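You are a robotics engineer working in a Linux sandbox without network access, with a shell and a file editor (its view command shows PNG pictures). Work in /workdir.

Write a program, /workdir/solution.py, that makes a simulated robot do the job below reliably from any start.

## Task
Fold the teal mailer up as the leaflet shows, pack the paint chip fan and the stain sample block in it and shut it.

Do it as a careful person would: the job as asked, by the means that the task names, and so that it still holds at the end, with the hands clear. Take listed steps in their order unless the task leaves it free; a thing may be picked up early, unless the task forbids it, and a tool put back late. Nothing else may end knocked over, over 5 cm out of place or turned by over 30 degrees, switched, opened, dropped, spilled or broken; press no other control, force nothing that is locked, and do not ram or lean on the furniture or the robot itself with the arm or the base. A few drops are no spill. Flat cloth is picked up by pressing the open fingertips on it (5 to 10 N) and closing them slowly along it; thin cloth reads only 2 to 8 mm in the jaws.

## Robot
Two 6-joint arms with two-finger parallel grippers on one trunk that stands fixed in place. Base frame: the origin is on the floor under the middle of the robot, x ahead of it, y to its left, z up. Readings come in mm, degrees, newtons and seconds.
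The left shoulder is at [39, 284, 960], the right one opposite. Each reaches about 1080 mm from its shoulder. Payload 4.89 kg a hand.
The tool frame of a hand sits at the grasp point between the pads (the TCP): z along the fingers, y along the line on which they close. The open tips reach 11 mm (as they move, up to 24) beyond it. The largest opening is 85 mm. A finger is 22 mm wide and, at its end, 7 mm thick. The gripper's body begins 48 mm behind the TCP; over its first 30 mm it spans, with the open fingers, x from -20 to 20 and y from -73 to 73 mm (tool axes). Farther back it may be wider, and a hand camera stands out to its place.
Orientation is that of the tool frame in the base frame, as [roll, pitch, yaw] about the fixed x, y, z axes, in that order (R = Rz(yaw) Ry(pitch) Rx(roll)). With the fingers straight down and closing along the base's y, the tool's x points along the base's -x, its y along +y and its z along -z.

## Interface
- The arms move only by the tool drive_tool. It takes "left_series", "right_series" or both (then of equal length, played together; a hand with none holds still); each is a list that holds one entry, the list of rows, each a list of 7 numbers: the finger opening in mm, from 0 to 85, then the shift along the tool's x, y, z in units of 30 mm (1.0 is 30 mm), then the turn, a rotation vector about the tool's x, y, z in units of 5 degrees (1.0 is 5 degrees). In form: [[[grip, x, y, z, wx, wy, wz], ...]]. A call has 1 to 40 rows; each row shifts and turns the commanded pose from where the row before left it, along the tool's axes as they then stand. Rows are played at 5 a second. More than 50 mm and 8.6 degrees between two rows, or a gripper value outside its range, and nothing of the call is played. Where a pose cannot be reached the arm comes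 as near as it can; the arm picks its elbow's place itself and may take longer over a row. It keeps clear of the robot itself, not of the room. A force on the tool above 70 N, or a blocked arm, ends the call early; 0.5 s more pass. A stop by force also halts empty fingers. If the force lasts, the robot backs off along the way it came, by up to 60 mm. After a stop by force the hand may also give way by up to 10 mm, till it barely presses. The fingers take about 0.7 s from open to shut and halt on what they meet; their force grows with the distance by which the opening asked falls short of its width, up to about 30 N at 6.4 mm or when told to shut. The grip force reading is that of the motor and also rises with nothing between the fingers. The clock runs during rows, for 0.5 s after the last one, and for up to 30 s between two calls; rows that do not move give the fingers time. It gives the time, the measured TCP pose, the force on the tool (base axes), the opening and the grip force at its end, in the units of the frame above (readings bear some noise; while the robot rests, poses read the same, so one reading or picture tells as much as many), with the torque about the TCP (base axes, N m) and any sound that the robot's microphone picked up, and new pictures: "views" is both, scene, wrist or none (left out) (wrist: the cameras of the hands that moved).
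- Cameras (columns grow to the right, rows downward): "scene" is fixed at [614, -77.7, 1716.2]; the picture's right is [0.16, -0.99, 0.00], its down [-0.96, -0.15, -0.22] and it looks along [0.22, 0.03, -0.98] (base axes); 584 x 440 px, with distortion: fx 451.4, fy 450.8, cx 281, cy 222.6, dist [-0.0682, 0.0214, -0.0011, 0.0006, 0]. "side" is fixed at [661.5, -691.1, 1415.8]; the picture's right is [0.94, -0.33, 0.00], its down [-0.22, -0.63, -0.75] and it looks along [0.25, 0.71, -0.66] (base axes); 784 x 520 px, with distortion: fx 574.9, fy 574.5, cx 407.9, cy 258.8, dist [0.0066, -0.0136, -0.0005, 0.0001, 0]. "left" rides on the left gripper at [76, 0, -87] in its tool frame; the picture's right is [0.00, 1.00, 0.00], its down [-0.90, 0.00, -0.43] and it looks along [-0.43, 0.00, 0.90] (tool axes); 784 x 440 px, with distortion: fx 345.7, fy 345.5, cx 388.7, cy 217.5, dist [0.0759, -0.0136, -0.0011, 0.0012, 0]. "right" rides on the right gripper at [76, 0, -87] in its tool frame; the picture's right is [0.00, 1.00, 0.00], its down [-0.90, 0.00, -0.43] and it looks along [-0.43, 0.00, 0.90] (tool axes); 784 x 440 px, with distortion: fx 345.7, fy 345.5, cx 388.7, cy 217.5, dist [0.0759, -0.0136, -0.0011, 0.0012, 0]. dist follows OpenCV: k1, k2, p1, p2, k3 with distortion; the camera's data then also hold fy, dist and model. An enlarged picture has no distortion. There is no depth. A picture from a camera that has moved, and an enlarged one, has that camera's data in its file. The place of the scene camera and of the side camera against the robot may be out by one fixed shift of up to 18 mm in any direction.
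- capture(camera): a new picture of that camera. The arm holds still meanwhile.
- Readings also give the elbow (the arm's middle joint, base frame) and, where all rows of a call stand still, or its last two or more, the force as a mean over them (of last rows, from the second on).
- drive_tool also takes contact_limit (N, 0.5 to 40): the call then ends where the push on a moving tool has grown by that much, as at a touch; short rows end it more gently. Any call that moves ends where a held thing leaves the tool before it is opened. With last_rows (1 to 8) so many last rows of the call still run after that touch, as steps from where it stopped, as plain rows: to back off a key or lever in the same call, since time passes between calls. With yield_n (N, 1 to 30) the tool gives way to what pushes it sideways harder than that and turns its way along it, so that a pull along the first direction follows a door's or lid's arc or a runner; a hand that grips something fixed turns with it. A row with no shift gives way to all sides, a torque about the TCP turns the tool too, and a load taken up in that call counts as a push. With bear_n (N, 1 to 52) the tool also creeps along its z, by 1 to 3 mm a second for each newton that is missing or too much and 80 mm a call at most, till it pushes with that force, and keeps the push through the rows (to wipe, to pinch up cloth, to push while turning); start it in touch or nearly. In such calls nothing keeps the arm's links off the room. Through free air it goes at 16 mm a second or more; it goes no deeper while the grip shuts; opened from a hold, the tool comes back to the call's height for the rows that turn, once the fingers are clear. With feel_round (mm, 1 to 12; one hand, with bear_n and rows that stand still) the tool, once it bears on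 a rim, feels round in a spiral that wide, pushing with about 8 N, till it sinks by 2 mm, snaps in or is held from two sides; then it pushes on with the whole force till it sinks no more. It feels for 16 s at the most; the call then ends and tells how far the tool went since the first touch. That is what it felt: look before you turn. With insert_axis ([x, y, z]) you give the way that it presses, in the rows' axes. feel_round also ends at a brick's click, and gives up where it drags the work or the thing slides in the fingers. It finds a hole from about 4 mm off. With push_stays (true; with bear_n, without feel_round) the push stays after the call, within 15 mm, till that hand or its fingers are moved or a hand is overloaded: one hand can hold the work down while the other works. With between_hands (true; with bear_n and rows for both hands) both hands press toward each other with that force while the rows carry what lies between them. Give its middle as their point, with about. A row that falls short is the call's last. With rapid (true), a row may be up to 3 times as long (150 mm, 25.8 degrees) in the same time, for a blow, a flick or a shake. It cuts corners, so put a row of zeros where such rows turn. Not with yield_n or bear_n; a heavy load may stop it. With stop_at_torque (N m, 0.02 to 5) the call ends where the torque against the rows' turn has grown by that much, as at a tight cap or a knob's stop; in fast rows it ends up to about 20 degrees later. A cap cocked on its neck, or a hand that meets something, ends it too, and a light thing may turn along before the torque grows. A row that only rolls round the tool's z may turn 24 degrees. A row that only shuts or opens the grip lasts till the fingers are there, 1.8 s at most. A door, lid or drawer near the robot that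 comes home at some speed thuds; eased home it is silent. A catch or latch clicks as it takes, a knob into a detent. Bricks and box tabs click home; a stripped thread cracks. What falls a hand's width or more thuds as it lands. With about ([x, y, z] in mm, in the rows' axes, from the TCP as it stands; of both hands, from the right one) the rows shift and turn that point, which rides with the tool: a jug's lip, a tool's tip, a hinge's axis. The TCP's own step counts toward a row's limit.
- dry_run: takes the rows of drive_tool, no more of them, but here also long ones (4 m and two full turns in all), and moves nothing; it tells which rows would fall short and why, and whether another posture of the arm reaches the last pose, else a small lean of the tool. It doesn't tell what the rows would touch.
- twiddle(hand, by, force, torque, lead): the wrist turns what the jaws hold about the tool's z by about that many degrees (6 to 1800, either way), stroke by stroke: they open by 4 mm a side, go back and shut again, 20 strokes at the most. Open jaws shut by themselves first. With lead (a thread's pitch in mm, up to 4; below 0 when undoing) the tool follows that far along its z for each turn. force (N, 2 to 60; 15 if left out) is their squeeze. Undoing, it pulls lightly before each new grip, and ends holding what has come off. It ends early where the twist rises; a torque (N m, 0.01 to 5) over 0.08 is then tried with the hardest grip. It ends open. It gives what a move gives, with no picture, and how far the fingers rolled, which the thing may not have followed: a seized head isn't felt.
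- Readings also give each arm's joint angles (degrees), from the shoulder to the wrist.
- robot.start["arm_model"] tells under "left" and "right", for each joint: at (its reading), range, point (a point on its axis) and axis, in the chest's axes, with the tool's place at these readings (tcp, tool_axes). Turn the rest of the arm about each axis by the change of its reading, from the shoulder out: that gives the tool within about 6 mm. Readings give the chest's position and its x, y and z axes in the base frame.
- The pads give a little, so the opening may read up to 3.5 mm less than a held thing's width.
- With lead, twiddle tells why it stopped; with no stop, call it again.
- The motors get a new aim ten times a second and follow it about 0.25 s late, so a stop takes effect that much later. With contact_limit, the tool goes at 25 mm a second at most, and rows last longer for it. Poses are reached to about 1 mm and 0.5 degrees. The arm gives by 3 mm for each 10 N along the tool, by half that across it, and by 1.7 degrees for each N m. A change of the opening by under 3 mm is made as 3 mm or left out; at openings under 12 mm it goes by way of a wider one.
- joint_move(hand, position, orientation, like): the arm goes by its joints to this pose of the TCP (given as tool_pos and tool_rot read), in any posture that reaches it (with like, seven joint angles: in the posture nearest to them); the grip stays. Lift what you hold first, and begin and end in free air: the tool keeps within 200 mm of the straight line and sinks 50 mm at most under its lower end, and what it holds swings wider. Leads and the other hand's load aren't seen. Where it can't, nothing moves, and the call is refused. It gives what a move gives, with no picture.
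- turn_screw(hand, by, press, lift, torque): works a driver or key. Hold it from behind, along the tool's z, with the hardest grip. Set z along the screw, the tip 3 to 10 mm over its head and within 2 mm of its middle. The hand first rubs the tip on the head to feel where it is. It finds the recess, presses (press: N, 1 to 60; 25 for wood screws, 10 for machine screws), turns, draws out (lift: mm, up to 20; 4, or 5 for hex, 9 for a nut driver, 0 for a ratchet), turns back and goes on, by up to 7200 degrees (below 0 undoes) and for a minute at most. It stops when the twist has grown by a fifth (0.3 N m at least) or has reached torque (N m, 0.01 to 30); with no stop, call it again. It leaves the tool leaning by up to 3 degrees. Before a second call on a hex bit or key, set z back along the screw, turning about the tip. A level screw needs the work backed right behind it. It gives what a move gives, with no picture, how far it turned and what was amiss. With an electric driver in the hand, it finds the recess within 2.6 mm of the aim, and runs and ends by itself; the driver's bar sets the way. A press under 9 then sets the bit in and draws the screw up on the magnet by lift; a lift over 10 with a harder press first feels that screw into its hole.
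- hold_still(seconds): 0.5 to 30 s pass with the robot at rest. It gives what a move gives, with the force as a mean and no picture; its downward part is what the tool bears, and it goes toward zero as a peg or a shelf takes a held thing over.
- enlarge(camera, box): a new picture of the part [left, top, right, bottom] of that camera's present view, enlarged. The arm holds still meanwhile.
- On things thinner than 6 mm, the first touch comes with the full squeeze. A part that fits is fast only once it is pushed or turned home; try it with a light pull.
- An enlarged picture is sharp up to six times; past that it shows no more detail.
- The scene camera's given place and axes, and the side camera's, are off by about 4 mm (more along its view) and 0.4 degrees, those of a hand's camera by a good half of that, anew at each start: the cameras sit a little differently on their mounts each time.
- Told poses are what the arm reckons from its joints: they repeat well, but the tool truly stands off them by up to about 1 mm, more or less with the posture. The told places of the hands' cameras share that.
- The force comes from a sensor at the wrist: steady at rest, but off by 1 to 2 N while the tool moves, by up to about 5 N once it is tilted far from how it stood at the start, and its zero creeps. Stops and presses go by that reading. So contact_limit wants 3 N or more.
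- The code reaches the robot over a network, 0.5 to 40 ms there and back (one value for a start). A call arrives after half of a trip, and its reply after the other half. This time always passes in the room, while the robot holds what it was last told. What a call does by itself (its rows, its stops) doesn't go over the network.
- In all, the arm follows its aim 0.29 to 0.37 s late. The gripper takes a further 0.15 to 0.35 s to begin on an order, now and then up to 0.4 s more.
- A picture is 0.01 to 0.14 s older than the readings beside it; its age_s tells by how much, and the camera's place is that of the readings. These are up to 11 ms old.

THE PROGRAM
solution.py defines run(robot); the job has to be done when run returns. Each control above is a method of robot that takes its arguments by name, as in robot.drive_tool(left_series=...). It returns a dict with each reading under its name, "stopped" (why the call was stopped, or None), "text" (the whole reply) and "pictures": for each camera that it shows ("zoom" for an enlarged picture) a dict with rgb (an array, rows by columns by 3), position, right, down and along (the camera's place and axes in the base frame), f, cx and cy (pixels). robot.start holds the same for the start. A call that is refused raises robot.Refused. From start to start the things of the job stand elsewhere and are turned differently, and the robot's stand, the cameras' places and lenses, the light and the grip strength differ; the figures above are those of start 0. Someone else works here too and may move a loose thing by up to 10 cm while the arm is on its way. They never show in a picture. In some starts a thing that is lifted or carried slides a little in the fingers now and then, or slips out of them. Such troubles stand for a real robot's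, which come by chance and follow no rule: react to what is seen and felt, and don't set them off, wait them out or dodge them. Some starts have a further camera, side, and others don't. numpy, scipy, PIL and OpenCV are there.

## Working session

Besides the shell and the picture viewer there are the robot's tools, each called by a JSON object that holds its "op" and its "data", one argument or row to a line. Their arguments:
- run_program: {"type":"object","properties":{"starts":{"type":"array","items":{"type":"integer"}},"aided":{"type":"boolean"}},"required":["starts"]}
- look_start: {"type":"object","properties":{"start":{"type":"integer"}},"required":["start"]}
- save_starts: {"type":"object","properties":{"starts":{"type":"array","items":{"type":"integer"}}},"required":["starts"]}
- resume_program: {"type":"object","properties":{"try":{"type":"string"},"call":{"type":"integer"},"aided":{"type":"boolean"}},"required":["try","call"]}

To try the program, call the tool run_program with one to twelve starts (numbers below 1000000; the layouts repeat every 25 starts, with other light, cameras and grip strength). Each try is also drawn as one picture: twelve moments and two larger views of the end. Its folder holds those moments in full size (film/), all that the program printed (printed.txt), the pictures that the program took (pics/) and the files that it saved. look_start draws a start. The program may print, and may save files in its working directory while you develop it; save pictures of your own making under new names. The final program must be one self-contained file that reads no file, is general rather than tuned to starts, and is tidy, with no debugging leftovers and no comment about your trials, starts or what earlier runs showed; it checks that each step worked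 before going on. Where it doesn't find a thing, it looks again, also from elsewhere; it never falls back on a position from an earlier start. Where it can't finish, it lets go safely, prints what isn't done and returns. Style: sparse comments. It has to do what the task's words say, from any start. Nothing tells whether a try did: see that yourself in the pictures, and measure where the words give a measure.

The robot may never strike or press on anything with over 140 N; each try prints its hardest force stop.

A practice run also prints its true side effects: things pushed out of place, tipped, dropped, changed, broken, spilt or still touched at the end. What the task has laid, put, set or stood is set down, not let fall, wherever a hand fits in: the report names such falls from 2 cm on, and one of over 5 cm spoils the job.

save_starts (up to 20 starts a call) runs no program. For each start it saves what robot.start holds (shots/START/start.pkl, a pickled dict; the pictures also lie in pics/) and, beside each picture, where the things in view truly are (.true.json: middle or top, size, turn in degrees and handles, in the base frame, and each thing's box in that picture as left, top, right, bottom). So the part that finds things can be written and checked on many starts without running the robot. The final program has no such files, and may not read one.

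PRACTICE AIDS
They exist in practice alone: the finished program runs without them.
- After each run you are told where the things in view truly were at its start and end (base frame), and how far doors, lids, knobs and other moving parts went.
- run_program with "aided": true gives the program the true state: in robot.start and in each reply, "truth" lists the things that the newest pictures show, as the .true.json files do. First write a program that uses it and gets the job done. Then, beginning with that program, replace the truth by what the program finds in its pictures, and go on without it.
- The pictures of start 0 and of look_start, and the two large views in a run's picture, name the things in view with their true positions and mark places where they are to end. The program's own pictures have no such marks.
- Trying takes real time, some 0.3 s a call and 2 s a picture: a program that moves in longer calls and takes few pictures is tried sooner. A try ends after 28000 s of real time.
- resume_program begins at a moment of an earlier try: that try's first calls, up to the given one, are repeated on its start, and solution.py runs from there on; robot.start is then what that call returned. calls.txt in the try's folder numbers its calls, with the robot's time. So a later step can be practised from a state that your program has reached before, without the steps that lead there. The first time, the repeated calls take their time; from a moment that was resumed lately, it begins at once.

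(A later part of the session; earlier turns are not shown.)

View /workdir/dev/v.png

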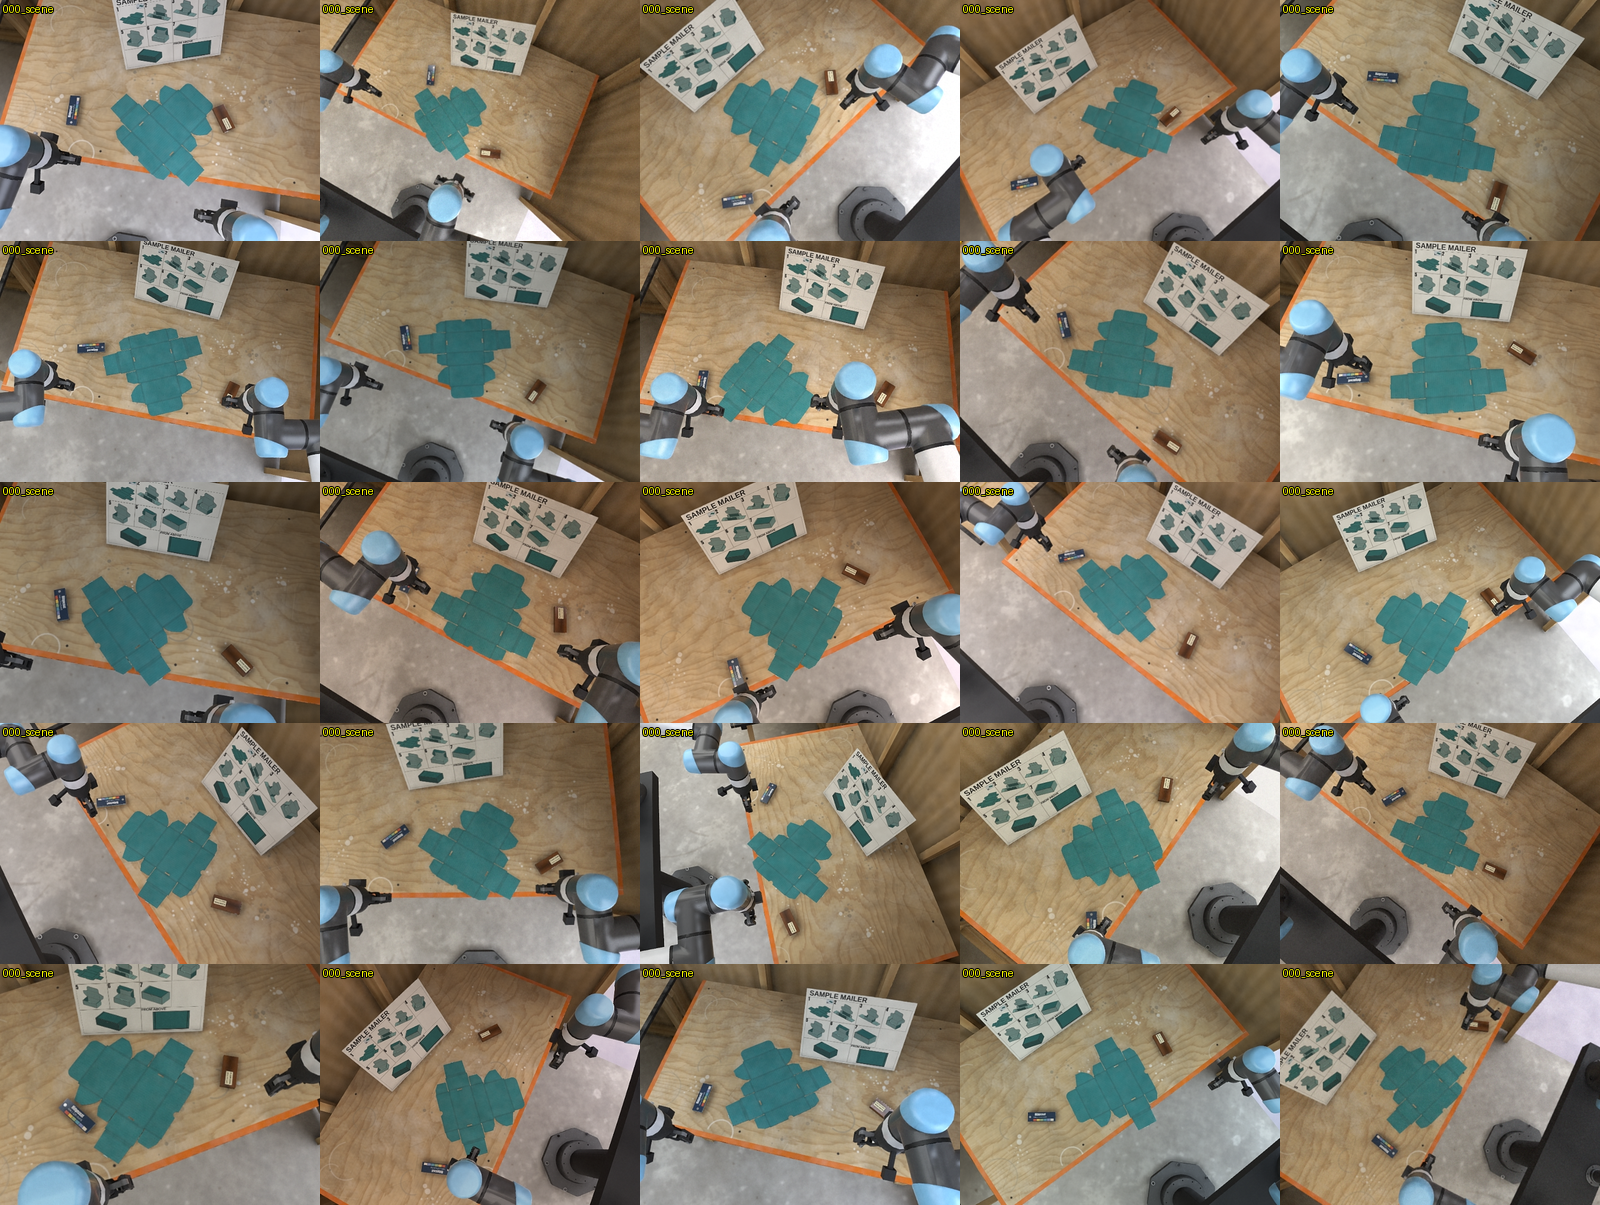

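```bash
cd /workdir; cat dev/edge.py | head -30; python3 - <<'E'
import pickle,json,numpy as np,cv2,glob
np.set_printoptions(suppress=True,precision=0,linewidth=200)
print(list(pickle.load(open('dev/poses.pkl','rb')).items())[:2] if isinstance(pickle.load(open('dev/poses.pkl','rb')),dict) else pickle.load(open('dev/poses.pkl','rb'))[:2])
def ortho(c,z):
    g=np.mgrid[450:1400:2,-900:900:2].astype(float);P=np.stack([g[0],g[1],np.full_like(g[0],z)],-1)-c['position']
    R=np.array([c['right'],c['down'],c['along']]);K=np.array([[c['f'],0,c['cx']],[0,c['fy'],c['cy']],[0,0,1]])
    q=P@R.T;uv=(q[...,:2]/q[...,2:]*[c['f'],c['fy']]+[c['cx'],c['cy']]).astype(np.float32)
    return cv2.remap(cv2.undistort(c['rgb'],K,np.array(c['dist'])),uv[...,0],uv[...,1],cv2.INTER_LINEAR)
for k in range(25):
    s=pickle.load(open(f'shots/{k}/start.pkl','rb'));h=cv2.cvtColor(ortho(s['pictures']['scene'],722),cv2.COLOR_RGB2HSV)
    m=(h[...,0]>=4)&(h[...,0]<=16)&(h[...,1]>165)&(h[...,2]>110)
    col=m[130:350].sum(0);l=col[600:];r=col[:300]
    T={}
    for f in glob.glob(f'shots/{k}/pics/*.true.json'):
        for t in json.load(open(f))['things']:T[t['name']]=t
    print(k,'L',(600+l.argmax())*2-900 if l.max()>25 else None,'R',r.argmax()*2-900 if r.max()>25 else None,*[(T[n]['centre'],T[n]['yaw']) for n in('teal mailer','paint chip fan','stain sample block') if n in T])
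E
```

```text
import pickle,numpy as np,cv2
def ground(c,px,z):
    K=np.array([[c['f'],0,c['cx']],[0,c.get('fy',c['f']),c['cy']],[0,0,1]])
    n=cv2.undistortPoints(np.array(px,'f8').reshape(-1,1,2),K,np.array(c.get('dist',np.zeros(5)),float)).reshape(-1,2)
    d=n[:,:1]*c['right']+n[:,1:]*c['down']+c['along']
    return c['position']+d*((z-c['position'][2])/d[:,2])[:,None]
for s in range(25):
    d=pickle.load(open(f'shots/{s}/start.pkl','rb')); o=[]
    for k in('scene','left','right'):
        c=d['pictures'][k]; h=cv2.cvtColor(c['rgb'],cv2.COLOR_RGB2HSV)
        ys,xs=np.nonzero((h[...,0]<16)&(h[...,0]>4)&(h[...,1]>165)&(h[...,2]>90))
        if len(xs)<50: continue
        P=ground(c,np.c_[xs,ys],722); P=P[(abs(P[:,1])<450)&(P[:,0]>500)&(P[:,0]<680)]
        if len(P)<50: continue
        for it in range(5):
            a=np.polyfit(P[:,1],P[:,0],1); r=P[:,0]-np.polyval(a,P[:,1]); P=P[abs(r)<max(14,2*r.std())]
        r=P[:,0]-np.polyval(a,P[:,1])
        o.append(f'{k} x{a[1]+np.percentile(r,1):.0f}..{a[1]+np.percentile(r,99):.0f} {np.degrees(a[0]):.1f}')
    print(s,o)
[(0, (array([762., -62., 723.]), np.float64(-2.194954074160583))), (1, (array([735.,  26., 723.]), np.float64(-2.0857249130768656)))]
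0 L 592 R None ([762.0, -62.0, 723.0], -126.0) ([820.0, 295.0, 731.0], 5.0) ([888.0, -322.0, 731.0], -148.0)
1 L 694 R -678 ([735.0, 26.0, 723.0], -120.0) ([960.0, 214.0, 731.0], 24.0) ([702.0, -297.0, 731.0], 110.0)
2 L 686 R -678 ([771.0, 37.0, 723.0], -72.0) ([674.0, 390.0, 731.0], 56.0) ([768.0, -239.0, 731.0], -39.0)
3 L 734 R -644 ([781.0, -33.0, 723.0], -147.0) ([835.0, 505.0, 731.0], -113.0) ([703.0, -248.0, 731.0], -84.0)
4 L 740 R None ([711.0, -12.0, 723.0], -68.0) ([829.0, 332.0, 731.0], -61.0) ([682.0, -302.0, 731.0], -166.0)
5 L 794 R -578 ([856.0, 154.0, 723.0], 114.0) ([834.0, 437.0, 731.0], 104.0) ([739.0, -215.0, 731.0], 164.0)
6 L 688 R -672 ([861.0, 42.0, 723.0], 114.0) ([776.0, 315.0, 731.0], 32.0) ([753.0, -357.0, 731.0], 164.0)
7 L 686 R -678 ([772.0, 188.0, 723.0], 152.0) ([692.0, 413.0, 731.0], -173.0) ([766.0, -373.0, 731.0], 153.0)
8 L 626 R None ([770.0, 24.0, 723.0], -60.0) ([751.0, 344.0, 731.0], -124.0) ([658.0, -323.0, 731.0], -83.0)
9 L 758 R None ([749.0, -24.0, 723.0], -73.0) ([683.0, 342.0, 731.0], 108.0) ([940.0, -289.0, 731.0], 67.0)
10 L None R None ([774.0, 62.0, 723.0], -134.0) ([819.0, 309.0, 731.0], -158.0) ([723.0, -354.0, 731.0], -129.0)
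11 L 678 R None ([692.0, -45.0, 723.0], -89.0) ([717.0, 329.0, 731.0], 6.0) ([860.0, -325.0, 731.0], 24.0)
12 L None R -530 ([711.0, 101.0, 723.0], -55.0) ([657.0, 430.0, 731.0], 172.0) ([826.0, -190.0, 731.0], 38.0)
13 L 520 R None ([760.0, 0.0, 723.0], -101.0) ([800.0, 293.0, 731.0], -37.0) ([787.0, -381.0, 731.0], 10.0)
14 L 674 R -706 ([779.0, 8.0, 723.0], -65.0) ([899.0, 325.0, 731.0], 25.0) ([771.0, -309.0, 731.0], -180.0)
15 L 738 R None ([798.0, 17.0, 723.0], 22.0) ([690.0, 387.0, 731.0], 155.0) ([839.0, -242.0, 731.0], 131.0)
16 L None R -588 ([762.0, 54.0, 723.0], -121.0) ([877.0, 365.0, 731.0], 127.0) ([759.0, -284.0, 731.0], -60.0)
17 L 684 R None ([769.0, -117.0, 723.0], -54.0) ([762.0, 299.0, 731.0], -127.0) ([724.0, -379.0, 731.0], -77.0)
18 L 728 R None ([750.0, 94.0, 723.0], -30.0) ([649.0, 470.0, 731.0], 128.0) ([737.0, -178.0, 731.0], -66.0)
19 L 726 R -650 ([720.0, -10.0, 723.0], -76.0) ([789.0, 301.0, 731.0], 160.0) ([793.0, -321.0, 731.0], 103.0)
20 L None R -640 ([795.0, 136.0, 723.0], -53.0) ([808.0, 362.0, 731.0], -151.0) ([777.0, -148.0, 731.0], 149.0)
21 L None R -692 ([823.0, 82.0, 723.0], 131.0) ([813.0, 377.0, 731.0], 19.0) ([874.0, -306.0, 731.0], 54.0)
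22 L 792 R None ([814.0, 236.0, 723.0], -52.0) ([725.0, 543.0, 731.0], 0.0) ([830.0, -197.0, 731.0], 59.0)
23 L 698 R -676 ([791.0, -69.0, 723.0], -9.0) ([885.0, 329.0, 731.0], -126.0) ([832.0, -322.0, 731.0], -10.0)
24 L 684 R None ([724.0, 29.0, 723.0], -106.0) ([773.0, 337.0, 731.0], -8.0) ([673.0, -391.0, 731.0], 22.0)
```

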